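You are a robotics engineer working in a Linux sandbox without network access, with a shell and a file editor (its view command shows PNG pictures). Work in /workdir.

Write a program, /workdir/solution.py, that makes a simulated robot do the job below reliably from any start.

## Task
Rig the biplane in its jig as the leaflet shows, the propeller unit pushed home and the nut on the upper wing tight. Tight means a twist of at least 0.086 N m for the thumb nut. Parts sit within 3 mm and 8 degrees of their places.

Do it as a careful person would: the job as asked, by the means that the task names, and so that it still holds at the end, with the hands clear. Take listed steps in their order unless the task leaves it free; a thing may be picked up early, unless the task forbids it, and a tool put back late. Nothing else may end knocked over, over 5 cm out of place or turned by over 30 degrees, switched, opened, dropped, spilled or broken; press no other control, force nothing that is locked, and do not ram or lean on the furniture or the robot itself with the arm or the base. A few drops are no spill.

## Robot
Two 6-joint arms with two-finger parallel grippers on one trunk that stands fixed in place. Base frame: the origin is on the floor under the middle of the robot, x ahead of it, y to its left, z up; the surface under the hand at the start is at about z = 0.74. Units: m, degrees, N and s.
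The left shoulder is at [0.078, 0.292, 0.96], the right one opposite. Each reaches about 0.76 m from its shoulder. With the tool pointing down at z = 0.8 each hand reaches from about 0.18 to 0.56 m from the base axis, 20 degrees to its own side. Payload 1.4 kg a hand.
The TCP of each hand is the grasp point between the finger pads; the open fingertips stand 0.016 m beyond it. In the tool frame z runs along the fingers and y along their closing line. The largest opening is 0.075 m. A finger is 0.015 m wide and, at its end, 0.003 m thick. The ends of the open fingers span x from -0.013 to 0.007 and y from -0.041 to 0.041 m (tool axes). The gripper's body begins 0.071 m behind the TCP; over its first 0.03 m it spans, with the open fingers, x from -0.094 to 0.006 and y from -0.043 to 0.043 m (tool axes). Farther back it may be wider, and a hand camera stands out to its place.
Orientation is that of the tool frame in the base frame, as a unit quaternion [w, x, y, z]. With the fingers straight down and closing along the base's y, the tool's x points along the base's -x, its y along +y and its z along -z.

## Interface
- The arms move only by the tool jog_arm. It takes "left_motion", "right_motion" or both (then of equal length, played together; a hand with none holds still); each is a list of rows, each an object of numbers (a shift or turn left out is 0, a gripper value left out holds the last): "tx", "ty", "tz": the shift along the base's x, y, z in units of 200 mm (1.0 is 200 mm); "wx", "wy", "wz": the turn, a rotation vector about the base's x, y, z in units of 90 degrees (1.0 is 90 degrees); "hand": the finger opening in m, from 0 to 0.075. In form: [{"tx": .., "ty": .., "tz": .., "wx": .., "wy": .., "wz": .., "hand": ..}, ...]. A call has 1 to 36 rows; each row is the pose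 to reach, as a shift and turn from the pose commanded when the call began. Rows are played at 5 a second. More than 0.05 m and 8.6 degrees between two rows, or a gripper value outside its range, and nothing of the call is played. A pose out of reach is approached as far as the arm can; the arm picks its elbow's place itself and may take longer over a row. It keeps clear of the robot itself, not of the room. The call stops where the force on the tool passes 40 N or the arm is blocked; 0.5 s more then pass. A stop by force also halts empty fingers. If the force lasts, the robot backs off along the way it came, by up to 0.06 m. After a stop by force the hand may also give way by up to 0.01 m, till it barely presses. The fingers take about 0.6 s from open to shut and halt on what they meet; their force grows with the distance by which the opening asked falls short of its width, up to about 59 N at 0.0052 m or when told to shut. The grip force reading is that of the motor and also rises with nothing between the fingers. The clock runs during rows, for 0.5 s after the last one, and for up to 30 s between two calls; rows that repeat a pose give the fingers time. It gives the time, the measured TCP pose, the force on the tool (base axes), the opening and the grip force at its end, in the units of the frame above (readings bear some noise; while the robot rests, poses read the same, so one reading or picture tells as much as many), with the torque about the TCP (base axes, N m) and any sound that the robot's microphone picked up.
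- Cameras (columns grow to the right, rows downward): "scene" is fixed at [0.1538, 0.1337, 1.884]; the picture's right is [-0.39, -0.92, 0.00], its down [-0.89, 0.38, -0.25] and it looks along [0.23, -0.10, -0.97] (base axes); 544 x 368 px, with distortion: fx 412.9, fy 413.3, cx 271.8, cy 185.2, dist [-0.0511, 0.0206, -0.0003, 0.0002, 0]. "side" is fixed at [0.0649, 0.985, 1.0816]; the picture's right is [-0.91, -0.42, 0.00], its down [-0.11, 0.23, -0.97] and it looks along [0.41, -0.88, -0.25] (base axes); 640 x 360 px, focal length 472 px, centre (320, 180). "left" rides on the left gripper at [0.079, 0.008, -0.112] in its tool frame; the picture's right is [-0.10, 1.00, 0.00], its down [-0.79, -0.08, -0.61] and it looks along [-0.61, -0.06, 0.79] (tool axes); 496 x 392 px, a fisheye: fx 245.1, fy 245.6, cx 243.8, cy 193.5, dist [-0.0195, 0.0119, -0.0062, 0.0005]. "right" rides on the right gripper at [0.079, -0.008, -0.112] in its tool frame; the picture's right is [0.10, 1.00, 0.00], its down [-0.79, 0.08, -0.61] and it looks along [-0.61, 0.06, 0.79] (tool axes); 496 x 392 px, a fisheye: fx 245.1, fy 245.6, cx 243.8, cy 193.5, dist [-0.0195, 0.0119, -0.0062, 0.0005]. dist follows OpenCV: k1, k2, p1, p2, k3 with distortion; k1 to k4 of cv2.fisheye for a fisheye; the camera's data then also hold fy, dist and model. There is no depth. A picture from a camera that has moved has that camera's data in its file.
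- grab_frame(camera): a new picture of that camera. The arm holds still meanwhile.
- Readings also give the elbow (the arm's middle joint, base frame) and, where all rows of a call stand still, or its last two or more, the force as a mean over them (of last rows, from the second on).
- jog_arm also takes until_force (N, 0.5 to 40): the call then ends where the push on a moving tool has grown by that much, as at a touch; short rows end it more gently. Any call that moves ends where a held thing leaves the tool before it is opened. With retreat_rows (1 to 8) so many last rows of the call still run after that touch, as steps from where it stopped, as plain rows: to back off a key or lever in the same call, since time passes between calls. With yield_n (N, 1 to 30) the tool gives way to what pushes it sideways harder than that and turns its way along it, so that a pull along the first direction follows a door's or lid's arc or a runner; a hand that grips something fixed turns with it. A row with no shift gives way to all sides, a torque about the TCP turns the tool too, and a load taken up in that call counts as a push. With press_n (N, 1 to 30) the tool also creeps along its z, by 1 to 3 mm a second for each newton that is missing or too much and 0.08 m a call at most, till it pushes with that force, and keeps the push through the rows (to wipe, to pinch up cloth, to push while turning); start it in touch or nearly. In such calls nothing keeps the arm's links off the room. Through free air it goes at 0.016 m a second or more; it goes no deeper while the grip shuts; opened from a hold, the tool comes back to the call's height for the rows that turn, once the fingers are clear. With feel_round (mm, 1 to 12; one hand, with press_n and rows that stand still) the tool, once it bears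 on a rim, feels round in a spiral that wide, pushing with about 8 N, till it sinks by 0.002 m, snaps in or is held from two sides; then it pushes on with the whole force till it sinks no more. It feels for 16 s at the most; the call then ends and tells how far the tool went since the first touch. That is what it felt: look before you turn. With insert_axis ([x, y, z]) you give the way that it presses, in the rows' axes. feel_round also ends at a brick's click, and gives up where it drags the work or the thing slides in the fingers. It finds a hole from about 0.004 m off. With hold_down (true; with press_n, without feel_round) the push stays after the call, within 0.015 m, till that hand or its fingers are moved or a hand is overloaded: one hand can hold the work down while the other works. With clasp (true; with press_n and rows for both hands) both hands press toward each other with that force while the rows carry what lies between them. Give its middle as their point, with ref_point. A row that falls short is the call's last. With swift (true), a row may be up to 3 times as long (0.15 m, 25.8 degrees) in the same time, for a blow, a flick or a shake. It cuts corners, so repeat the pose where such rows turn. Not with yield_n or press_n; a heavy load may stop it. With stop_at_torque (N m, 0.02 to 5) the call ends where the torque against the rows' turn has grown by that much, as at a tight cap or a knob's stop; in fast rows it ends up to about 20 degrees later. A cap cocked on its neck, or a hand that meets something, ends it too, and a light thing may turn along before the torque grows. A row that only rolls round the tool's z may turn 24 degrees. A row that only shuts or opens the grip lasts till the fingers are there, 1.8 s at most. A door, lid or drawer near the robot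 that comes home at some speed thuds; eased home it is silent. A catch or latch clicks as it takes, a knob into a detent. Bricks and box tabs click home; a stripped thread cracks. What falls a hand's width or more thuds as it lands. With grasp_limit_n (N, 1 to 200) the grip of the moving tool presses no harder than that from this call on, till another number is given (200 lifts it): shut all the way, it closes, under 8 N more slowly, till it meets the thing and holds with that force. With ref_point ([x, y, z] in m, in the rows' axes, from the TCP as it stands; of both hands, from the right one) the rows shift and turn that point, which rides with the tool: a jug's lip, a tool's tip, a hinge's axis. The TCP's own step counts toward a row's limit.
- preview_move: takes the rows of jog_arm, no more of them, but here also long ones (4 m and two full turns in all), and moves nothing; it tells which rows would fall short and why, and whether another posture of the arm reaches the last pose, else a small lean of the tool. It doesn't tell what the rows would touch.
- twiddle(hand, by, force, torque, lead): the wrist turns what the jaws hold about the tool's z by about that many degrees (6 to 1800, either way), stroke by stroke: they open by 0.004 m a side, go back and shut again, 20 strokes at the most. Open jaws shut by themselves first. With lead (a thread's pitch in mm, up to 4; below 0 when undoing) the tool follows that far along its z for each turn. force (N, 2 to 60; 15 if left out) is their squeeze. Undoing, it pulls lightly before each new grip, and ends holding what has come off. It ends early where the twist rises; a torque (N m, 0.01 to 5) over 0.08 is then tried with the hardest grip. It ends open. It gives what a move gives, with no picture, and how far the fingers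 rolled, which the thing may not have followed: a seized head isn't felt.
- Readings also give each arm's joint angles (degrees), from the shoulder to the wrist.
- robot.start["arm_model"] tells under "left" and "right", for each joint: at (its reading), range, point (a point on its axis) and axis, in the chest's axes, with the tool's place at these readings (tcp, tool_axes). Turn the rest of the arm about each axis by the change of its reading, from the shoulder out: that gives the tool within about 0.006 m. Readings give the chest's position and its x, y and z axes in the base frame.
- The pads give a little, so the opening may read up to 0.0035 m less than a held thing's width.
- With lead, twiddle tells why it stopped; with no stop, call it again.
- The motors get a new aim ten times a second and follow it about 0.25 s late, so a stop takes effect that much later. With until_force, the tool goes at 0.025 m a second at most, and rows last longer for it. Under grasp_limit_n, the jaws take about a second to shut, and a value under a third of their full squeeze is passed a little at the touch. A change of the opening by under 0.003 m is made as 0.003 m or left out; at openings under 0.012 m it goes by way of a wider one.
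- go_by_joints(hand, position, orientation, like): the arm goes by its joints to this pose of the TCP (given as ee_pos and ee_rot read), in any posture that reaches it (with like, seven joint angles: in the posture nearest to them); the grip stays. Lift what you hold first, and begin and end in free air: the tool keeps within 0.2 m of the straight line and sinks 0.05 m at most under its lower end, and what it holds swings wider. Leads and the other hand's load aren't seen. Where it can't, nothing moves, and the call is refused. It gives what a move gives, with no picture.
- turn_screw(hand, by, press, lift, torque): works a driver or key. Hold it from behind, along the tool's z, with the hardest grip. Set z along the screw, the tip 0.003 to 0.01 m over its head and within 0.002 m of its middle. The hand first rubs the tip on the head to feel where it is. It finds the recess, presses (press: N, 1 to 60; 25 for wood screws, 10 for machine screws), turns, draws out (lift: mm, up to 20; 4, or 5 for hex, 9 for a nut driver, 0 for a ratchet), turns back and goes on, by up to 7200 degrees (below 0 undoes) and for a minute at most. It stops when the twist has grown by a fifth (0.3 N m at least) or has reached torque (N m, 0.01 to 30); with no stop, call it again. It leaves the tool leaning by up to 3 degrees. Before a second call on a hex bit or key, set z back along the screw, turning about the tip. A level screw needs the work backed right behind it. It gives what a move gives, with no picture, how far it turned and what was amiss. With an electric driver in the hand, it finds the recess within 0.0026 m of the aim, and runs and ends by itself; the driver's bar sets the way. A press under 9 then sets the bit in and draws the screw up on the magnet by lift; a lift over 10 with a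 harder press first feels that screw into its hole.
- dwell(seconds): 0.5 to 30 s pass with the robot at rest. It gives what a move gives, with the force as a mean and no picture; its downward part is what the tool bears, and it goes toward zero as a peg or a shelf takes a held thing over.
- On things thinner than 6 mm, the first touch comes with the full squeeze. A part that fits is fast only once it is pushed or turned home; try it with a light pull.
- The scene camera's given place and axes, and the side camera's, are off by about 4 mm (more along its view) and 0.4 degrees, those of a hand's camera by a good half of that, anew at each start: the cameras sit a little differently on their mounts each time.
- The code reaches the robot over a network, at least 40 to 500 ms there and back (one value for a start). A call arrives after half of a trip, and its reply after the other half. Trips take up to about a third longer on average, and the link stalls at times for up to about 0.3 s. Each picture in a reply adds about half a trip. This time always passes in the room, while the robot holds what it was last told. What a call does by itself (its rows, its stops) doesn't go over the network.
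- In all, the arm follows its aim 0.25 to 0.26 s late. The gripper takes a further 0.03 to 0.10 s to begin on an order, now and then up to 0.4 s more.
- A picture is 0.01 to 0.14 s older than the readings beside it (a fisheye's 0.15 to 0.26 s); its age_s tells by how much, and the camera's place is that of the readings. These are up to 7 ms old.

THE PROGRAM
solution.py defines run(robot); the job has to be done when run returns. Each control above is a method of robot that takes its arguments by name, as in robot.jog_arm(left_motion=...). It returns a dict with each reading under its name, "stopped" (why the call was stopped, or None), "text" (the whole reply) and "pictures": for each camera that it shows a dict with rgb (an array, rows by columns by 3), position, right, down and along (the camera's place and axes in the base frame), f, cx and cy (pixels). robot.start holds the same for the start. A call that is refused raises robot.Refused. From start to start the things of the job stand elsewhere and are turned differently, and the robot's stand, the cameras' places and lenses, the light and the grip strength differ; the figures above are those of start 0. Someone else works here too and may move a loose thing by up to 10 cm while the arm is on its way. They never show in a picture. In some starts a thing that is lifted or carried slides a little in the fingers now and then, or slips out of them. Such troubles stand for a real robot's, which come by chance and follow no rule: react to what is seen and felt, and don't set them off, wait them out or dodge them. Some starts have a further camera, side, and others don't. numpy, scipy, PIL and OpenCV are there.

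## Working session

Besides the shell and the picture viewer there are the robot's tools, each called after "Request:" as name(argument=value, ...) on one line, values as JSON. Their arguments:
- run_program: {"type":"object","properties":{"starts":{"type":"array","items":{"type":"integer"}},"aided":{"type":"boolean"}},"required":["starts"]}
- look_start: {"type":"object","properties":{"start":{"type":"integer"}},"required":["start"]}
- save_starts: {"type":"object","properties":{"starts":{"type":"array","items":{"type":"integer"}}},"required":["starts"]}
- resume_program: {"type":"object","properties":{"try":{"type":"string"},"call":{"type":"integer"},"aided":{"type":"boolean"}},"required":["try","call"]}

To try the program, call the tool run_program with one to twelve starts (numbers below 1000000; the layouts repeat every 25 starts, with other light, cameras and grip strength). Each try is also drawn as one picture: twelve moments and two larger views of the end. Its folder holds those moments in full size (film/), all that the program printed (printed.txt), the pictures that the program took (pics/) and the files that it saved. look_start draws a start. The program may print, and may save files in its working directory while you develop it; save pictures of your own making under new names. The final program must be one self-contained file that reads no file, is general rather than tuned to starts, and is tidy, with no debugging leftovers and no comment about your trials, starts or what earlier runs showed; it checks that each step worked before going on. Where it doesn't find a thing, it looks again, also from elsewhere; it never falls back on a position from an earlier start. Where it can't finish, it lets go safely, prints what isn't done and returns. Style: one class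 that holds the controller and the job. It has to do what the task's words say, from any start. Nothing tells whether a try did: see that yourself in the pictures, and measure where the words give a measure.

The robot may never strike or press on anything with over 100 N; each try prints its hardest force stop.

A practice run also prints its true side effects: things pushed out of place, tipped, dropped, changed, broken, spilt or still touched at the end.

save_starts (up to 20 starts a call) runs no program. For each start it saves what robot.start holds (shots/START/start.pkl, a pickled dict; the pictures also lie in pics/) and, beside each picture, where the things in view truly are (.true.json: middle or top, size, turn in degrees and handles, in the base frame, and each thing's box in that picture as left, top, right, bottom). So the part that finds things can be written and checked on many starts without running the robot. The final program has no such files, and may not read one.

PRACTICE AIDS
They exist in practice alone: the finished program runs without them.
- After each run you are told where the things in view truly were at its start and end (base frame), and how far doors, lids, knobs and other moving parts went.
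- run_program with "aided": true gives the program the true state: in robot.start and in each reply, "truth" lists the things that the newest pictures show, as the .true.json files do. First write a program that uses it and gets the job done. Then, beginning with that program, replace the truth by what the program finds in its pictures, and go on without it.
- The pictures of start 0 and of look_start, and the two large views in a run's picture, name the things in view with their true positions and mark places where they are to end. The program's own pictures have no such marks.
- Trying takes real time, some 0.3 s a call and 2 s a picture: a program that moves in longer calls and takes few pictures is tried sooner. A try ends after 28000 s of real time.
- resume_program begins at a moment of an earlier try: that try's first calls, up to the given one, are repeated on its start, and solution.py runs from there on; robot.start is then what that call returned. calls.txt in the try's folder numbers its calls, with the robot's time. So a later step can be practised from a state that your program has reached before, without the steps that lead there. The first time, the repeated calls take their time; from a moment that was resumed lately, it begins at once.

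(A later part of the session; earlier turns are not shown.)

```bash
cd /workdir && cat src/g_hold.py
```

```text
    # ---- fine moves

    def slide(self, hand, goal, pace=0.3, opening=None):
        """Takes the tool to a pose in a straight line."""
        start = self.where(hand + " tool")
        way = difference(goal, start)
        shares = np.linspace(0, 1, int(norm(way[:3]) / 0.01) + 2)[1:]
        path = self.reach(hand, shifted(np.tile(start, (len(shares), 1, 1)), shares[:, None] * way))
        return self.glide(hand, np.clip(path, JOINT_LOW, JOINT_HIGH), pace, opening)

    def nudge(self, hand, step):
        """Moves joints a little, each by a short pulse beyond its friction, and learns how strong that has to be."""
        arm, ways = self.arms[hand], np.sign(step)
        before, side = arm.q, ((ways > 0).astype(int), np.arange(6))
        self.send(hand, [before + ways * arm.pulses[side] + step / PULSE_GAIN, before + step + arm.bias])
        moved = (arm.q - before) * ways
        change = 0.4 * (np.abs(step) - moved) / PULSE_GAIN + 0.15 * DEG * (moved < 0.04 * DEG)
        arm.pulses[side] = np.clip(arm.pulses[side] + np.abs(ways) * change, 0.5 * PULSE, 1.7 * PULSE)

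    def correct(self, hand, goal, weights, tolerance, joints=range(6)):
        """Nudges the joints that promise most, unless the tool is at a pose already.  The weights rate a motion about the origin."""
        arm, frames = self.arms[hand], self.frames(hand)
        miss = weights @ lever(-frames[6, :3, 3]) @ difference(goal, frames[6])
        if norm(miss) < tolerance:
            return True
        slopes, choices = weights @ screws(frames), []
        sizes = (slopes**2).sum(0)
        for used in np.array(list(itertools.product(*((0, 1) if j in joints else (0,) for j in range(6))))[1:]):
            part = slopes * used
            step = np.linalg.solve(part.T @ part + np.diag(0.03 * sizes + 1e-7), part.T @ miss)
            choices.append((norm(miss - slopes @ step)**2 + sizes @ (used * SCATTER**2 + 0.03 * step**2), step))
        step = min(choices, key=lambda choice: choice[0])[1]
        if np.abs(step).max() > 0.9 * DEG or step[1]:
            self.glide(hand, [arm.q + step], 0.3)
        else:
            self.nudge(hand, step)
        return False

    def settle(self, hand, goal, tolerance):
        """Takes the tool to a pose in a straight line and corrects what is left."""
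        self.slide(hand, goal)
        weights = np.diag([1, 1, 1, 0.03, 0.03, 0.03]) @ lever(goal[:3, 3])
        return any(self.correct(hand, goal, weights, tolerance) for _ in range(5))

    # ---- choosing grips

    def grips(self, name, u):
        """Ways to hold a part, made from numbers between -1 and 1: the tool's poses in the part's frame, and what speaks against them."""
        sites = PARTS[name].sites
        centre, spread, yaw, count, width, slant, cost = (np.array(column, float)[pick(u[:, 0], len(sites))] for column in zip(*sites))
        centre, depth, tilt = (centre + u[:, 1:4] * spread) * MM, 4.5 + 8.5 * u[:, 4], u[:, 5] * slant
        aligned = turned(Z, (yaw + 360 * pick(u[:, 6], count) / count) * DEG) @ turned(Y, np.pi * (1 + 0.8 * u[:, 7]))
        turn, axis = turned(Y, tilt * DEG) @ aligned, aligned[:, :3, 1]
        tool = pose(centre) @ turn @ pose(np.c_[2 - 0.15 * depth + 3 * u[:, 8], 0 * depth, -depth] * MM)
        tip = depth + np.abs((turn[:, :3, 2] * axis).sum(1)) * width / 2
        cost = cost + 0.5 * (u[:, 1:4]**2 * (spread > 0)).sum(1) + (tilt / 9)**2 + (np.maximum(tip - 7, 0) / 4)**2 + 0.5 * u[:, 8]**2
        return Bag(tool=tool, centre=centre, axis=axis, width=width * MM, cost=np.where(tip < 13.5, cost, np.inf))

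    def graspable(self, name, grips):
        """Which grips touch their part with the pads alone, with the jaws shut on it or open."""
        good = np.ones(len(grips.tool), bool)
        for piece in self.pieces:
            margin = 0.3 * piece.shape.spacing
            for extra in (margin + 0.8 * MM, 0.009)[:1 + abs(piece.jaw)] if piece.link == 6 else ():
                places = grips.tool[good] @ pose(np.multiply.outer(piece.jaw * (grips.width[good] / 2 + extra), Y))
                good[good] = ~touches(self.shapes[name], apply(places, piece.shape.skin), margin).any(1)
        return good

    def rate(self, hand, tools, widths, end):
        """What speaks against having the tool at these poses at one end of a carry; 100 or more where it can't be done."""
        q, backed, risen = (self.reach(hand, t) for t in (tools, tools @ pose(-0.03 * Z), pose(end.rise) @ tools))
        room, widths = np.minimum(joint_room(q), np.minimum(joint_room(backed), joint_room(risen)) + 2 * DEG), np.minimum(widths + 0.016, OPEN)
        cost, free = (np.clip(12 - room / DEG, 0, 14) / 7)**2 + 1.5 * (1 + tools[:, 2, 2]) + 3, room > 2 * DEG
        free[free] = self.fits(hand, q[free], end.terrain, 1 * MM, widths[free], False, 0.5 * MM)
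        free[free] = self.fits(hand, backed[free], end.terrain, 2.5 * MM, widths[free], False)
        cost += 100 * ~free
        for margin, floor in ((3 * MM, 1.7 * MM), (6 * MM, 3 * MM)):
            free[free] = self.fits(hand, q[free], end.terrain, margin, widths[free], False, floor)
            cost -= 1.5 * free
        return cost

    def carries(self, name, start, end):
        """Searches, for each pair of poses at the two ends of a carry, the best hand and grip; all found, the best first."""
        shape, (axis, count, flips), pairs = self.shapes[name], PARTS[name].symmetry, max(len(start.places), len(end.places))
        u, found = self.rng.uniform(-1, 1, (20000, 19)), None
        for spread in (0.3, 0.2, 0.12, 0.06, 0):
            c = self.grips(name, u)
            c.u, c.hand, c.pair, c.twin = u, pick(u[:, 9], 2), pick(u[:, 10], pairs), turned(axis, 2 * np.pi * pick(u[:, 11], count) / count)
            if flips:
                flipped = turned(X, np.pi * pick(u[:, 12], 2) * (abs(self.where(name)[2, 2]) < 0.9))
                c.twin = pose(shape.middle) @ c.twin @ flipped @ pose(-shape.middle)
            for key, side, tilt in (("start", start, u[:, 13:16]), ("end", end, u[:, 16:19])):
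                places = side.places[c.pair % len(side.places)] @ (c.twin if key == "end" else np.eye(4))
                askew = shifted(places @ pose(c.centre), np.c_[0 * tilt, tilt**3 * side.slack * DEG]) @ pose(-c.centre)
                if key == "end":
                    askew[:, 2, 3] += apply(places, shape.corners)[..., 2].min(1) - apply(askew, shape.corners)[..., 2].min(1)
                vars(c)[key], c.cost = askew, c.cost + 3 * (tilt**6).sum(1) * (side.slack > 0)
            for h, hand in enumerate(HANDS):
                for key in ("start", "end"):
                    k = np.flatnonzero((c.hand == h) & np.isfinite(c.cost))
                    tools = vars(c)[key][k] @ c.tool[k]
                    c.cost[k[(joint_room(self.reach(hand, tools)) < 0) | (tools[:, 2, 2] > 0.3)]] = np.inf
            c = subset(c, np.flatnonzero(np.isfinite(c.cost))[:1500])
            c = subset(c, self.graspable(name, c))
            for h, hand in enumerate(HANDS):
                k = c.hand == h
                c.cost[k] += self.rate(hand, c.start[k] @ c.tool[k], c.width[k], start) + self.rate(hand, c.end[k] @ c.tool[k], c.width[k], end)
            found = c if found is None else Bag(**{key: np.concatenate([value, vars(found)[key]]) for key, value in vars(c).items()})
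            found = subset(found, np.argsort(found.cost))
            u = self.rng.uniform(-1, 1, (6000, 19))
            if len(found.cost):
                elite = found.u[np.argsort(found.cost + self.rng.uniform(0, 20 * spread, len(found.cost)))[:80]]
                mutants = np.clip(self.rng.choice(elite, len(u)) + spread * self.rng.normal(size=u.shape) * self.rng.random((len(u), 1)) * 1.5, -1, 1)
                u = np.where(self.rng.random(u.shape) < 0.05 + 0.5 * (np.arange(19) == 10), u, mutants)
        return subset(found, found.cost < 100)

    def spots(self, name, terrain):
        """Free places where a part can be put down for a while."""
        n, shape, part = 4000, self.shapes[name], PARTS[name]
        if part.holder == "tray":
            sockets = [strut for strut in ("left strut", "right strut") if strut not in self.fitted and strut != name]
            return np.array([self.seat_of(strut) for strut in sockets]).reshape(-1, 4, 4)
        if part.holder == "rack":
            places = self.where("rack") @ pose(self.rng.uniform((-8, -8, 14.8), (15, 8, 14.8), (8, 3)) * MM, self.rng.normal(size=(8, 1)) * 5 * DEG * Z)
            return places[:8 * (name == "tailplane")]
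        standing = upright(part.ups[0])
        points = apply(standing, shape.skin)
        feet = points[points[:, 2] < points[:, 2].min() + 1.2 * MM]
        spots = self.rng.uniform((-0.14, -0.45, 0), (0.2, 0.3, 0), (n, 3)) - points[:, 2].min() * Z
        places = self.where("jig") @ pose(spots, self.rng.uniform(-np.pi, np.pi, (n, 1)) * Z)
        soles, level = apply(places, feet), self.where("bench")[2, 3]
        around = np.stack([height_at(terrain, soles + 0.007 * step) for step in (X, -X, Y, -Y)], -1) - level
        on_bench = apply(inverse(self.where("bench")), soles)[..., 0].min(1) > self.shapes["bench"].corners[:, 0].min() + 0.014
        good = on_bench & (np.ptp(around, axis=2).max(1) < 1.5 * MM) & (around.min((1, 2)) > -2 * MM) & (around.max((1, 2)) < 6.5 * MM)
        places, lift = places[good], around[good].max((1, 2))
        places[:, 2, 3] += lift
        body = apply(places, points)
        clear = (np.maximum(body[..., 2] - 2 * MM, (level + lift + 1.5 * MM)[:, None]) > height_at(terrain, body, 0.014)).all(1)
        return (places[clear] @ standing)[:60]

    def seat_of(self, name):
        on = SEATS[name].on
        return (self.where(on) if on in self.fitted + ["jig"] else self.seat_of(on)) @ pose(SEATS[name].at)

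    def in_the_way(self, name, of):
        """Whether a part lies where another is to go."""
        points, there = apply(self.where(name), self.shapes[name].skin), apply(self.seat_of(of), self.shapes[of].skin)
        gaps, nearest = cKDTree(there[:, :2]).query(points[:, :2])
        return ((gaps < 0.03) & (points[:, 2] > there[nearest, 2] - 0.022)).any()

    def plan(self, name, early=False):
        """Chooses a carry that takes a part to its seat or else to a spot from where that can be done.

        Early, it reckons with the parts that are to be fitted before this one."""
        part, seat, goal = PARTS[name], SEATS[name], self.seat_of(name)
        first = [other for other in list(PARTS)[:list(PARTS).index(name)] if other not in self.fitted and early]
        seated = [(self.shapes[other], self.seat_of(other)) for other in first]
        now, later = self.terrain(name), self.terrain(name, *first, extra=seated)

        def end(places, terrain, slack=part.slack, rise=0.025 * Z):
            return Bag(places=places.reshape(-1, 4, 4), terrain=terrain, slack=slack, rise=rise)

        last, choices = end(goal, later, seat.slack, -goal[:3, :3] @ seat.way * (seat.depth + 0.012)), []
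        if not any(self.in_the_way(name, other) for other in first):
            direct = self.carries(name, end(self.where(name), later), last)
            choices += [Bag(**vars(subset(direct, 0)), total=direct.cost[0], spot=False)] if len(direct.cost) else []
        spots = self.spots(name, self.terrain(name, extra=seated)) if not choices or choices[0].total > 7 else []
        if len(spots):
            onward = 40 + 3 * norm(rotvec(spots @ inverse(goal)))
            ups = self.carries(name, end(spots, later), last)
            np.minimum.at(onward, ups.pair, ups.cost)
            good = np.flatnonzero(onward < onward.min() + 4)
            downs = self.carries(name, end(self.where(name), now), end(spots[good], now))
            if not len(downs.cost):
                good, downs = np.arange(len(spots)), self.carries(name, end(self.where(name), now), end(spots, now))
            totals = 0.6 * downs.cost + onward[good[downs.pair]] + 2
            choices += [Bag(**vars(subset(downs, totals.argmin())), total=totals.min(), spot=True)] if len(totals) else []
        return min(choices, key=lambda choice: choice.total, default=None)

    # ---- holding

    def take(self, name, carry):
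        """Grips a part and lifts it.  Gives whether it is in the hand."""
        hand = HANDS[carry.hand]
        arm, grip = self.arms[hand], inverse(self.where(name)) @ carry.start @ carry.tool
        arm.opening = min(carry.width + 0.016, OPEN)
        if not self.travel(hand, self.reach(hand, self.where(name) @ grip @ pose(-0.03 * Z))):
            return False
        for back, tolerance in ((0.016, 2 * MM), (0, 1.2 * MM)):
            if not self.sees(self.look(hand), name):
                self.withdraw(hand)
                return False
            self.settle(hand, self.where(name) @ grip @ pose(-back * Z), tolerance)
        self.look(hand)
        self.send(hand, [arm.command] * 7, 0, grasp_limit_n=SQUEEZE)
        if not max(carry.width - 0.006, 0.0003) < arm.width < carry.width + 0.004:
            self.withdraw(hand, min(carry.width + 0.016, OPEN))
            self.loosen(name, six(3, 5))
            return False
        tool = self.where(hand + " tool")
        held = inverse(tool) @ self.where(name)
        centre, askew = apply(held, carry.centre), np.cross(held[:3, :3] @ carry.axis, carry.tool[:3, :3].T @ carry.axis)
        self.put(name, tool @ pose(centre * (X + Z), askew) @ pose(-centre) @ held @ inverse(carry.twin), six((1, 1, 1), (2, 2, 2)), hand + " tool")
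        end = inverse(self.where("jig") if carry.spot else self.seat_of(name)) @ carry.end @ inverse(carry.twin)
        arm.load, arm.grip = name, Bag(width=arm.width, open=min(carry.width + 0.016, OPEN), end=end)
        self.lift(hand)
        return self.sees(self.look(hand), name)

    def withdraw(self, hand, opening=None):
        """Opens the jaws, if asked to, and draws the hand back along its fingers."""
        if opening:
            self.send(hand, [self.arms[hand].q + self.arms[hand].bias] * 3, opening)
        self.slide(hand, self.where(hand + " tool") @ pose(-0.03 * Z))

    def tool_for(self, hand, place):
        """The pose of the tool that has the part which it holds at a pose."""
        return place @ inverse(self.where(self.arms[hand].load)) @ self.where(hand + " tool")

    def let_go(self, hand, sigmas):
        """Opens the jaws and draws back from the part, which may settle by so much."""
        arm = self.arms[hand]
        name, arm.load = arm.load, None
        self.put(name, self.where(name), sigmas)
        self.withdraw(hand, arm.grip.open)

    def put_down(self, hand):
        """Stands the part in a hand on the spot that was planned for it."""
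        name, place = self.arms[hand].load, self.where("jig") @ self.arms[hand].grip.end
        if not self.travel(hand, self.reach(hand, pose(0.025 * Z) @ self.tool_for(hand, place))):
            return False
        self.look(hand)
        self.settle(hand, self.tool_for(hand, pose(0.5 * MM * Z) @ place), 1.5 * MM)
        self.let_go(hand, six(2, 2 + PARTS[name].slack / 3))
        self.look(hand)
        return True

    # ---- pushing

    def levers(self, hand, point, way):
        """How far a point that rides with a hand goes some way with each joint."""
        return way @ (lever(point) @ screws(self.frames(hand)))[:3]

    def relax(self, hand):
        self.send(hand, [self.arms[hand].q + self.arms[hand].bias])

    def swing(self, hand, point, drop, force):
        """Lowers a point by the shoulder alone till it has sunk so far or is met with a force."""
        arm = self.arms[hand]
        start, levers, lead = arm.q, self.levers(hand, point, -Z), arm.band[1]
        while levers @ (arm.q - start) < drop and start[1] + lead - arm.q[1] < arm.band[1] + 0.8 * DEG + force * levers[1] / STIFFNESS[1]:
            if not self.send(hand, [start + arm.bias + np.eye(6)[1] * (lead + step * DEG) for step in (0.1, 0.2, 0.3, 0.3)]):
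                break
            lead += 0.3 * DEG
            log("  swing lead %.2f" % (lead / DEG), (arm.q - start) / DEG, "sunk %.2f" % (levers @ (arm.q - start) / MM))

    def push(self, hand, point, force, shake=0):
        """Pushes at a point with a force, while the turret and the wrist tremble if asked to, and keeps pushing."""
        arm, levers = self.arms[hand], self.levers(hand, point, unit(force))
        goal = arm.q + arm.bias + norm(force) * levers / STIFFNESS + np.eye(6)[1] * arm.band * -unit(force)[2]
        beats = np.sign(np.sin(np.outer(np.arange(24) + 0.5, [np.pi, 0, 0, np.pi / 2, np.pi, np.pi / 3])))
        trembles = shake * beats * PULSE * np.minimum(np.linspace(0.8, 2.5, 24), 1.3)[:, None]
        self.send(hand, list(np.linspace(arm.command, goal, 5)[1:]) + list(goal + trembles)[:24 * (shake > 0)] + [goal])

    def guard(self, hand, name):
        """Holds shut fingers just over the plane, so that it can't tip when a part is pushed in, with their camera on the seat."""
        n, seat, other, terrain = 40000, SEATS[name], OTHER[hand], self.terrain()
        pivot, *corners = seat.seesaw
        spots, leans = self.rng.uniform(*corners, (n, 3)), np.c_[self.rng.uniform(-75, 75, (n, 2)), np.zeros(n)] * DEG
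        tools = pose(turn=leans) @ turned(Z, self.rng.uniform(-np.pi, np.pi, n)) @ turned(Y, np.pi)
        tips = apply(tools, FINGERTIP)
        tools[:, :3, 3] = spots - tips[np.arange(n), tips[..., 2].argmin(1)] + 1.3 * MM * Z
        places = self.where(seat.on) @ tools
        q, above, high = (self.reach(hand, pose(lift * Z) @ places) for lift in (0, 0.003, 0.025))
        k = np.flatnonzero((np.minimum(joint_room(q), joint_room(high)) > 5 * DEG) & (norm(leans) < 78 * DEG))
        k = k[self.fits(hand, above[k], terrain, 5 * MM, 0, floor=2 * MM)]
        self.arms[hand].opening = 0
        for postures, other_q in ((q, None), (high, None), (q, self.reach(other, self.aim(other, 0)))):
            k = k[self.apart(hand, postures[k], 0.018, other_q)]
        ratios = norm(seat.at - pivot) / norm(spots[k] - pivot)
        twists = screws(self.frames(hand, q[k]))
        levers = twists[:, 2] + np.cross(twists[:, 3:].swapaxes(1, 2), apply(self.where(seat.on), spots[k])[:, None])[..., 2]
        gives = ratios * (1.3 * MM + 4 * ratios * (levers**2 / STIFFNESS).sum(1))
        firm = np.argsort(gives * self.rng.uniform(1, 2.5, len(k)))[:40]
        costs = self.doubts_from(hand, q[k[firm]], self.mouth(name), [name], seat.on) + 0.12 * gives[firm]
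        log("guard", len(k), np.sort(costs)[:3] / MM, gives[firm][np.argsort(costs)][:3] / MM)
        best = next((i for i in k[firm][np.argsort(costs)][:4] if self.travel(hand, high[i])), None)
        if best is None:
            return False
        for lift in (0.008, 0):
            self.look(hand)
            self.settle(hand, pose(lift * Z) @ self.where(seat.on) @ tools[best], 1.2 * MM + lift)
        log("guarding at", spots[best] / MM, "lean", leans[best] / DEG, mmdeg(difference(self.where(hand + " tool"), self.where(seat.on) @ tools[best])))
        return True

    def lift(self, hand):
        self.slide(hand, pose(0.025 * Z) @ self.where(hand + " tool"))

    # ---- fitting

    def aim(self, hand, lift):
        """The pose of the tool that has the part which it holds so far before its seat, as that was while at rest."""
        arm = self.arms[hand]
        return self.tool_for(hand, self.where("jig") @ arm.grip.seat @ pose(-lift * SEATS[arm.load].way) @ arm.grip.end)

    def note_seat(self, hand):
        self.arms[hand].grip.seat = inverse(self.where("jig")) @ self.seat_of(self.arms[hand].load)

    def mouth(self, name):
        seat = SEATS[name]
        return apply(self.seat_of(name), seat.keys.mean(0) - seat.depth * seat.way)

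    def gaps(self, name):
        """How far each of a part's key points is from its place, in the seat's axes."""
        return apply(inverse(self.seat_of(name)) @ self.where(name), SEATS[name].keys) - SEATS[name].keys

    def height(self, name):
        return -self.gaps(name).mean(0) @ SEATS[name].way

    def is_within(self, name, height):
        """Whether a part is in line with its seat and at most so far short of it."""
        gaps, way = self.gaps(name), SEATS[name].way
        return norm(np.cross(gaps, way)).max() < 2 * MM and -1.5 * MM < self.height(name) < height

    def is_home(self, name, tolerance=1.8 * MM):
        return norm(self.gaps(name)).max() < tolerance and norm(rotvec(inverse(self.seat_of(name)) @ self.where(name))) < 6 * DEG

    def is_level(self):
        """Whether the plane rests in its jig."""
        return all(self.is_home(name) for name in self.fitted[:2])

    def holds(self, hand):
        return self.arms[hand].width > self.arms[hand].grip.width - 1.2 * MM

    def look_twice(self, hand):
        return [self.look(hand), self.look(OTHER[hand])]

    def entry(self, hand):
        """How the tool moves about the origin when the part in it goes one unit toward its seat by the fewest joints."""
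        name, twists = self.arms[hand].load, screws(self.frames(hand))
        way, moves = self.seat_of(name)[:3, :3] @ SEATS[name].way, lever(self.mouth(name)) @ twists
        if SEATS[name].way[2]:
            return twists[:, 1] / (way @ moves[:3, 1])
        return twists[:, [0, 3]] @ np.linalg.solve(moves[:2, [0, 3]], way[:2])

    def line_up(self, hand, tolerance):
        """Nudges a part, under both cameras, to where its entry leads into its seat's mouth."""
        name = self.arms[hand].load
        seat = SEATS[name]
        for attempt in range(24):
            self.look_twice(hand)
            if not self.holds(hand) or not self.is_level():
                return False
            self.note_seat(hand)
            way, keys = self.seat_of(name)[:3, :3] @ seat.way, apply(self.where(name), seat.keys)
            moves, entry, tool = np.array([lever(key)[:3] for key in keys]), self.entry(hand), self.where(hand + " tool")
            aside = np.vstack((np.eye(3) - np.outer(way, way)) @ moves) / np.sqrt(len(keys))
            weights = np.vstack([aside, 0.012 * np.eye(6)[3:]]) @ (np.eye(6) - np.outer(entry, way @ moves.mean(0)))
            goal, hover = self.aim(hand, seat.depth), self.height(name) - seat.depth
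            self.show(name, "miss %.2f" % (norm(weights @ lever(-tool[:3, 3]) @ difference(goal, tool)) / MM))
            if not 1 * MM < hover < 7 * MM:
                self.slide(hand, shifted(goal, lever(goal[:3, 3]) @ entry * -3.5 * MM))
            elif self.correct(hand, goal, weights, tolerance * (1 + attempt / 12), (0, 2, 3, 4, 5)):
                return True
        return False

    def watch(self, hand, name):
        """Brings a hand's camera to where it sees a part meet its seat."""
        return any(self.view(hand, self.mouth(name), [name], reference=SEATS[name].on, distances=(far, far + 0.1)) for far in (0.12, 0.22, 0.32))

    def edge_on(self, hand, height):
        """Nudges the part in a hand along its entry till it is only so far short of its seat."""
        name = self.arms[hand].load
        weights = np.diag([1, 1, 0, 0, 0, 0]) @ lever(self.mouth(name))
        for _ in range(int((self.height(name) - height) / (1.5 * MM)) + 2):
            if self.height(name) > height:
                self.correct(hand, self.aim(hand, max(self.height(name) - 2 * MM, height - 0.5 * MM)), weights, 0, (0, 3))
                self.show(name, "edging")

    def work_in(self, hand, force):
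        """Shakes the part in a hand while pushing it toward its seat."""
        name = self.arms[hand].load
        self.push(hand, apply(self.where(name), SEATS[name].keys.mean(0)), force * self.seat_of(name)[:3, :3] @ SEATS[name].way, 1)
        self.relax(hand)
        self.look_twice(hand)
        self.show(name, "shaken")

    def insert(self, hand):
        """Takes the part in a hand into its seat.  Gives whether it got there."""
        name = self.arms[hand].load
        seat = SEATS[name]
        inside = seat.depth - 2 * MM
        for attempt in range(6):
            if attempt:
                self.slide(hand, self.aim(hand, seat.depth + 0.007))
            if not self.line_up(hand, seat.play):
                continue
            if seat.way[2]:
                self.swing(hand, self.mouth(name), self.height(name) - inside + 0.5 * MM, 1)
            else:
                self.edge_on(hand, inside - 0.5 * MM)
            self.relax(hand)
            self.look_twice(hand)
            self.show(name, "swung")
            if not self.is_within(name, inside):
                self.work_in(hand, 1.5)
            if self.is_within(name, inside):
                break
        else:
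            return False
        self.checkpoint("entered " + name)
        for force in (0, 2, 3, 4):
            if self.is_within(name, 0.8 * MM) or not self.is_level():
                break
            if force:
                self.work_in(hand, force)
            self.slide(hand, self.aim(hand, -0.5 * MM))
            self.look_twice(hand)
            self.show(name, "lowered")
        return self.is_within(name, 0.8 * MM)
```

```bash
cd /workdir && cat src/h_job.py src/d_kit.py src/z_dev.py
```

```text
    # ---- taking stock

    def lay_out(self, origin):
        """Expects the fixtures and the parts in their holders as they belong round a jig at this pose."""
        for name, (_, place, shift, turn) in FIXTURES.items():
            self.put(name, origin @ pose(np.array(place) * MM), six((shift, shift, 0.1), (0.02, 0.02, turn)))
        for name, part in PARTS.items():
            if part.holder:
                self.put(name, self.where(part.holder) @ pose(np.array(part.home) * MM), six((5, 5, 0.3), (1, 1, 2)))

    def find_bench(self):
        """Finds the bench and its fixtures in the scene camera's picture."""
        shot, cell = self.shoot("scene"), 0.004
        floor = np.stack(np.meshgrid(np.arange(0, 1.1, cell), np.arange(-1, 1, cell), [TABLE], indexing="ij"), -1)[:, :, 0]
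        pixels = project(shot.lens, apply(inverse(self.where("scene")), floor)).astype(np.float32)
        above = chroma(tone(cv2.remap(shot.image, pixels, None, cv2.INTER_LINEAR, borderMode=cv2.BORDER_REPLICATE))).astype(np.float32)
        patch = np.stack(np.meshgrid(np.arange(-0.2, 0.2, cell), np.arange(-0.52, 0.54, cell), [0], indexing="ij"), -1)[:, :, 0]
        results = []
        for turn in np.arange(-20, 21, 2) * DEG:
            self.lay_out(turned(Z, turn))
            hit = cast(self.bodies()[0][:len(self.present)], pose((0, 0, 6)), unit(patch.reshape(-1, 3) - 6 * Z))
            colours = np.where(np.isnan(hit.colour), PAINTS["birch"], hit.colour).reshape(patch.shape)
            _, merit, _, (j, i) = cv2.minMaxLoc(cv2.matchTemplate(above, chroma(tone(colours)).astype(np.float32), cv2.TM_CCOEFF_NORMED))
            results.append((merit, turn, floor[i, j] - patch[0, 0]))
        _, turn, place = max(results, key=lambda result: result[0])
        self.lay_out(pose(place, turn * Z))
        self.balance(shot)
        self.forget("leaflet")
        for name in sorted(self.present, key=lambda name: name != "bench"):
            self.fit(shot, [name], 0.3)
        self.balance(shot)
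        self.find_leaflet(shot)
        gauge = self.slopes("jig")[[0, 1, 5]]
        gain = self.covariance @ gauge.T @ np.linalg.inv(gauge @ self.covariance @ gauge.T)
        self.covariance = self.covariance - 0.9999 * gain @ gauge @ self.covariance
        return shot

    def find_leaflet(self, shot):
        """Finds the leaflet, which stands somewhere behind the jig, by the bench that it hides."""
        self.forget("leaflet")
        hit = self.render(shot, 3)
        usable = (hit.body == self.present.index("bench")) & ~hit.vague
        hidden = np.where(mismatch(hit.seen, tone(hit.colour)) > 1.5, 1.0, -1.0) * usable
        places = self.where("jig") @ pose(self.rng.uniform((0.18, -0.25, 0), (0.33, 0.25, 0), (3000, 3)), self.rng.normal(size=(3000, 1)) * 3 * DEG * Z)
        outlines = project(shot.lens, apply(inverse(self.where("scene")) @ places, self.shapes["leaflet"].corners)) / 3
        merits = []
        for corners in outlines:
            covered = cv2.fillConvexPoly(np.zeros(hit.grid, np.float32), cv2.convexHull(np.int32(16 * corners)), 1, shift=4)
            merits.append(covered.ravel() @ hidden)
        self.put("leaflet", places[np.argmax(merits)], six((6, 6, 0.1), (0.3, 0.3, 2)))
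        self.fit(shot, ["leaflet"])

    def take_stock(self):
        """Finds all things and learns the arms' errors from a few views of the fixtures."""
        for hand in HANDS:
            self.resume(hand, PARKED * [np.sign(self.arms[hand].base[1, 3]), 1, 1, 1, 1, 1])
        shot = self.find_bench()
        for name, part in PARTS.items():
            if not part.holder:
                self.search(shot, name)
        for hand in HANDS:
            self.find_fingers(self.look(hand))
        for hand, fixtures in (("left", ("jig", "rack", "jig", "rack")), ("right", ("jig", "tray", "stand", "tray"))):
            for name, far in zip(fixtures, (0.32, 0.28, 0.24, 0.22)):
                if self.view(hand, self.middle(name), [name, hand + " tool"], distances=(far, far + 0.06)):
                    self.look(hand)
            self.park(hand)

    # ---- the job

    def nearer(self, point):
        """The hands, the one first whose shoulder is nearer to a point."""
        return sorted(HANDS, key=lambda hand: norm(self.arms[hand].base[:3, 3] - point))

    def inspect(self, name):
        """Has a close look at where a part is believed to be.  Gives whether it is there."""
        for _ in range(3):
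            target = self.middle(name)
            hand = next((hand for hand in self.nearer(target) if self.clear(hand) and self.view(hand, target, [name], distances=(0.15, 0.28))), None)
            if hand is None:
                return self.sees(self.look("scene"), name)
            shot = self.look(hand)
            if not self.sees(shot, name):
                if not self.search(shot, name, target):
                    return False
            elif self.doubt(name) < 1.5 * MM:
                return True
        return self.sees(self.look(hand), name)

    def find(self, name):
        """Makes sure where a loose part lies, looking all over the bench if need be."""
        if name in self.present and self.inspect(name):
            return
        self.forget(name)
        for hand in HANDS:
            self.park(hand)
        if self.search(self.look("scene"), name) and self.inspect(name):
            return
        for y, x in itertools.product((0, -0.2, 0.2, -0.38, 0.38), (-0.06, 0.16)):
            self.forget(name)
            target = apply(self.where("jig"), (x, y, 0))
            hand = self.nearer(target)[0]
            if self.clear(hand) and self.view(hand, target, [hand + " tool"], distances=(0.25, 0.35)):
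                if self.search(self.look(hand), name) and self.inspect(name):
                    return
        raise RuntimeError(f"the {name} wasn't found")

    def fit_in(self, hand):
        """Takes the part in a hand to its seat, with the other hand's help, and lets go.  Gives whether it is home."""
        name, other = self.arms[hand].load, OTHER[hand]
        seat = SEATS[name]
        self.note_seat(hand)
        if not self.travel(hand, self.reach(hand, self.aim(hand, seat.depth + 0.012))):
            raise RuntimeError(f"there is no way to the seat of the {name}")
        self.look(hand)
        self.watch(other, name)
        holding = seat.seesaw is not None and self.look_twice(hand) and self.guard(other, name)
        self.checkpoint("ready " + name)
        if not self.insert(hand):
            raise RuntimeError(f"the {name} didn't go in")
        self.checkpoint("inserted " + name)
        self.let_go(hand, six(1, 1.5))
        if holding:
            self.lift(other)
        self.look_twice(hand)
        self.show(name, "released")
        if not self.is_home(name) and not (self.inspect(name) and self.is_home(name, 2.3 * MM)):
            raise RuntimeError(f"the {name} isn't home")
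        self.fitted.append(name)
        self.put(name, self.where(name), six(0.2, 0.3), seat.on)
        self.checkpoint("fitted " + name)
        return True

    def mount(self, name):
        """Fits a part, by way of other places if it can't be gripped for that where it lies."""
        for _ in range(7):
            self.find(name)
            carry = self.plan(name)
            if carry is None:
                raise RuntimeError(f"the {name} can't be gripped where it lies")
            hand = HANDS[carry.hand]
            if not self.clear(hand) or not self.take(name, carry):
                continue
            self.checkpoint("taken " + name)
            if carry.spot:
                self.put_down(hand)
                continue
            if self.fit_in(hand):
                return
        raise RuntimeError(f"the {name} couldn't be fitted")

    def make_room(self):
        """Moves the loose parts that would be in the way later on, or out of reach."""
        for name in (name for name, part in PARTS.items() if not part.holder):
            for _ in range(4):
                self.find(name)
                carry = self.plan(name, early=True)
                if carry is None or not carry.spot:
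                    break
                if self.clear(HANDS[carry.hand]) and self.take(name, carry):
                    self.put_down(HANDS[carry.hand])

    def work(self):
        self.take_stock()
        self.checkpoint("stock")
        self.make_room()
        self.checkpoint("room")
        for name in PARTS:
            self.mount(name)


def run(robot):
    Rigger(robot).work()
# --------------------------------------------------------------------- kit

# Where the things are laid out, in mm from the jig, and how loosely (mm, degrees).
FIXTURES = dict(
    jig=(jig, (0, 0, 0), 8, 1), bench=(bench, (0, 0, 0), 8, 1), rack=(rack, (-70, 305, 0), 8, 1), stand=(stand, (13, -215, 0), 8, 1),
    tray=(tray, (72, -365, 0), 8, 1), leaflet=(leaflet, (245, -20, 0), 25, 3))


def site(centre, spread, yaw, width, slant=0, cost=0, count=2):
    """Where a part can be gripped (mm), the closing line's angle from y, and how far it may slant about y (degrees)."""
    return centre, spread, yaw, count, width, slant, cost


def part(model, paint, ups, sites, symmetry=(Z, 1, False), slack=0, holder=None, home=None):
    """A part: the ways it lies, its grips, its symmetry (axis, count, whether it flips), the tilt that it shrugs off, its holder."""
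    return Bag(model=model, paint=paint, ups=ups, sites=sites, symmetry=symmetry, slack=slack, holder=holder, home=home)


def seat(on, at, depth, keys, way=-Z, slack=0, play=0.35, seesaw=None):
    """A part's seat: on what and where it is, how deep the way in goes, the points that have to meet their mates (mm), the
    tilt that it bears and, if a push there tips the plane, the pivot and two corners of the patch that then rises."""
    return Bag(on=on, at=np.array(at) * MM, depth=depth * MM, keys=np.array(keys) * MM, way=way, slack=slack, play=play * MM,
               seesaw=seesaw and np.array(seesaw) * MM)


WING_SITES = [site((0, 0, 2), (0, 85, 0), 90, 52, 12)]
STRUT_SITES = [site((0, 0, 42), (3, 0, 12), 0, 3)]
PARTS = {
    "lower wing": part(lower_wing, "red", [Z, -Z], WING_SITES, holder="rack", home=(0, 0, 14.8)),
    "fuselage": part(fuselage, "blue", [(-0.26, 0, 0.97), (-0.17, 0, 0.98), Z, (0, 0.94, 0.3), (0, -0.94, 0.3)],
                     [site((-5, 0, 18), (40, 0, 6), 0, 26)] * 3 + [site((97, 0, 18), (22, 0, 3), 0, 15.6, cost=2)], slack=12),
    "tailplane": part(tailplane, "red", [Z, -Z], [site((0.5, 0, 1.5), (0, 32, 0), 90, 37.5, 18)], holder="rack", home=(162, 0, 14.8)),
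    "fin": part(fin, "cream", [Y, -Y], [site((4, 0, 35), (7, 0, 9), 0, 3)], holder="tray", home=(0, -36, 5)),
    "propeller": part(propeller, "orange", [Z, -Z], [site((-10, 0, 1), (4, 0, 5), 0, 22)], (X, 2, False), 12),
    "pylon": part(pylon, "birch", [Z, Y, X], [site((0, 0, 11), (10, 0, 7), 0, 12), site((0, 0, 11), (0, 3, 7), 90, 34, cost=1)], (Z, 2, True), 14),
    "left strut": part(strut, "walnut", [Y], STRUT_SITES, (Z, 2, False), holder="tray", home=(0, 36, 5)),
    "right strut": part(strut, "walnut", [Y], STRUT_SITES, (Z, 2, False), holder="tray", home=(0, 0, 5)),
    "upper wing": part(upper_wing, "cream", [Z, -Z], WING_SITES, holder="rack", home=(82, 0, 14.8)),
    "nut": part(nut, "yellow", [Z, Y], [site((0, 0, 8.2), (0, 0, 3), 0, 19.6, count=120)], (Z, 120, False), 25),
}
TAIL_SEESAW = [(80, 0, 10), (-48, -3, 28), (38, 3, 28)]
SEATS = {
    "lower wing": seat("jig", (0, 0, 44.8), 7.8, [(-12, -55, 0), (-12, 55, 0)]),
    "fuselage": seat("lower wing", (0, 0, 4), 5, [(-26, 0, -5), (60, 0, 5)]),
    "tailplane": seat("fuselage", (116, 0, 24.4), 4, [(-13, 0, 0), (13, 0, 0)], slack=3, seesaw=TAIL_SEESAW),
    "fin": seat("fuselage", (116, 0, 15.2), 12, [(-6, 0, 0), (6, 0, 0)], seesaw=TAIL_SEESAW),
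    "propeller": seat("fuselage", (-57.9, 0, 13), 14, [(14, -6, 0), (14, 6, 0)], X, play=0.4),
    "pylon": seat("fuselage", (-4, 0, 28), 35, [(-9, 0, 0), (9, 0, 0)]),
    "left strut": seat("lower wing", (-2, 96, 0), 11, [(-7, 0, 0), (7, 0, 0)], seesaw=[(0, 60, 0), (-16, -130, 4), (16, -25, 4)]),
    "right strut": seat("lower wing", (-2, -96, 0), 11, [(-7, 0, 0), (7, 0, 0)], seesaw=[(0, -60, 0), (-16, 25, 4), (16, 70, 4)]),
    "upper wing": seat("fuselage", (-4, 0, 50), 13, [(-9, 0, 0), (9, 0, 0), (0, -60, 0), (0, 60, 0)]),
    "nut": seat("fuselage", (-13, 0, 54), 9, [(0, 0, 0)]),
}
TABLE, OPEN, SQUEEZE = 0.74, 0.075, 30
PARKED = np.array([25, -25, 30, 80, 0, 0]) * DEG
DRIFT = np.array([0.08, 0.08, 0.1, 0.2, 0.2, 0.2]) * DEG


def mismatch(seen, expected):
    """How badly tones seen fit tones expected, allowing for light and shade."""
    miss = seen - expected
    return (norm(chroma(miss)) / (0.13 + 0.22 * norm(chroma(expected))))**2 + (miss.mean(-1) / 0.55)**2




# ======================================================= development harness
import os, pickle, time, traceback, json
np.set_printoptions(precision=2, suppress=True, linewidth=200)
SHORT = {"lower wing": "LW", "upper wing": "UW", "left strut": "LS", "right strut": "RS"}
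KEEP_OUT = ("robot", "shapes", "pieces")


def log(*a):
    with open("log.txt", "a") as f:
        print("[%d]" % Spy.calls, *a, file=f)


def ypr(m):
    return Rotation.from_matrix(m[:3, :3]).as_euler("ZYX", degrees=True)


def mmdeg(v):
    return np.r_[v[:3] / MM, v[3:] / DEG]


class Spy:
    calls = 0

    def __init__(s, robot):
        s._r, s.start, s.Refused, s.last = robot, robot.start, robot.Refused, robot.start

    def __getattr__(s, k):
        f = getattr(s._r, k)

        def call(**kw):
            Spy.calls += 1
            try:
                reply = f(**kw)
            except s.Refused as e:
                log("REFUSED", k, str(e)[:300])
                raise
            if k != "grab_frame":
                s.last = reply
            if "sound" in reply["text"].lower() or "heard" in reply["text"].lower():
                log("SOUND", [line for line in reply["text"].split("\n") if "sound" in line.lower() or "heard" in line.lower()])
            if reply.get("stopped") or "out of reach" in reply["text"]:
                log("STOP", k, reply["stopped"] or "out of reach")
            with open("replies.pkl", "ab") as g:
                pickle.dump((Spy.calls, k, kw, {a: b for a, b in reply.items() if a != "pictures"}), g)
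            return reply
        return call


class Dev(Rigger):
    def memory(self):
        return {k: v for k, v in vars(self).items() if k not in KEEP_OUT}

    def snap(self, shot):
        os.makedirs("snaps", exist_ok=True)
        light = Bag(**{**vars(shot), "image": shot.image.astype(np.uint8)})
        memory = {**self.memory(), "covariance": self.covariance.astype(np.float32)}
        pickle.dump((memory, light), open("snaps/%04d.pkl" % shot.call, "wb"))

    def shoot(self, camera):
        shot = super().shoot(camera)
        shot.call = Spy.calls
        self.snap(shot)
        return shot

    def look(self, camera, *a, **k):
        t = time.process_time()
        shot = super().look(camera, *a, **k)
        self.snap(shot)
        log("look", camera, "q %.2f" % (shot.quality or 0), " ".join("%s %d/%.2f" % (SHORT.get(n, n[:3]), s.count, s.fit) for n, s in shot.seen.items() if s.count > 3 and (n in PARTS or n == "jig")))
        return shot

    def search(self, shot, name, *a, **k):
        found = super().search(shot, name, *a, **k)
        log("search", name, shot.camera, found, *((self.relative(name),) if found else ()))
        self.snap(shot)
        return found

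    def settle(self, hand, goal, tolerance):
        c = Spy.calls
        done = super().settle(hand, goal, tolerance)
        log("settle", hand, done, mmdeg(difference(goal, self.where(hand + " tool"))), "in %d" % (Spy.calls - c))
        return done

    def travel(self, hand, goal):
        t = time.process_time()
        done = super().travel(hand, goal)
        if not done or time.process_time() - t > 3:
            log("travel", hand, done, goal / DEG, "%.1fs" % (time.process_time() - t))
        return done

    def nudge(self, hand, step):
        q = self.arms[hand].q
        super().nudge(hand, step)
        log("      nudge", step / DEG, "got", (self.arms[hand].q - q) / DEG)

    def refit(self, shot, name):
        before, place = shot.seen[name].fit, self.where(name)
        super().refit(shot, name)
        if shot.seen[name].fit != before:
            log("refit", name, "%.2f -> %.2f" % (before, shot.seen[name].fit), mmdeg(difference(self.where(name), place)))

    def show(self, name, tag=""):
        log("   ", tag, "gaps", (self.gaps(name) / MM).ravel(), "rot", rotvec(inverse(self.seat_of(name)) @ self.where(name)) / DEG, "doubt %.2f" % (self.doubt(name, SEATS[name].on) / MM))

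    def plan(self, name, *a, **k):
        t = time.process_time()
        p = super().plan(name, *a, **k)
        if p is None:
            log("plan", name, "NONE")
        else:
            log("plan", name, HANDS[p.hand], "spot" * p.spot, "%.1f" % p.total, "lean %.0f %.0f" % tuple(np.degrees(np.arccos(-(m @ p.tool)[2, 2])) for m in (p.start, p.end)),
                "at", p.centre / MM, "%.1fs" % (time.process_time() - t))
        return p

    def take(self, name, carry):
        done = super().take(name, carry)
        hand = HANDS[carry.hand]
        log("take", name, done, "width %.1f" % (self.arms[hand].width / MM), "force", self.robot.last[hand + "_finger_force"],
            "off plan", mmdeg(difference(self.where(name) @ carry.twin @ carry.tool, self.where(hand + " tool"))))
        return done

    def relative(self, name, reference="jig"):
        m = inverse(self.where(reference)) @ self.where(name)
        return np.r_[m[:3, 3] / MM, ypr(m)]

    def checkpoint(self, label):
        os.makedirs("marks", exist_ok=True)
        pickle.dump(self.memory(), open("marks/%04d.pkl" % Spy.calls, "wb"))
        log("MARK", label, "clock", self.robot.last.get("clock"))


def make(robot, cls):
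    robot = Spy(robot)
    if os.path.exists("/workdir/resume.txt"):
        folder, call = open("/workdir/resume.txt").read().split()
        Spy.calls = int(call)
        robot.start = pickle.load(open("/workdir/runs/%s/start.pkl" % folder, "rb"))
        pickle.dump(robot.start, open("start.pkl", "wb"))
        r = cls(robot)
        vars(r).update(pickle.load(open("/workdir/runs/%s/marks/%04d.pkl" % (folder, int(call)), "rb")))
        return r, True
    pickle.dump(robot.start, open("start.pkl", "wb"))
    return cls(robot), False


def run(robot):
    r, resumed = make(robot, globals().get("Trial", Dev))
    try:
        r.work() if not hasattr(r, "trial") else r.trial(resumed)
    except Exception:
        log(traceback.format_exc())
        print(traceback.format_exc()[-100:])
    r.checkpoint("end")
```

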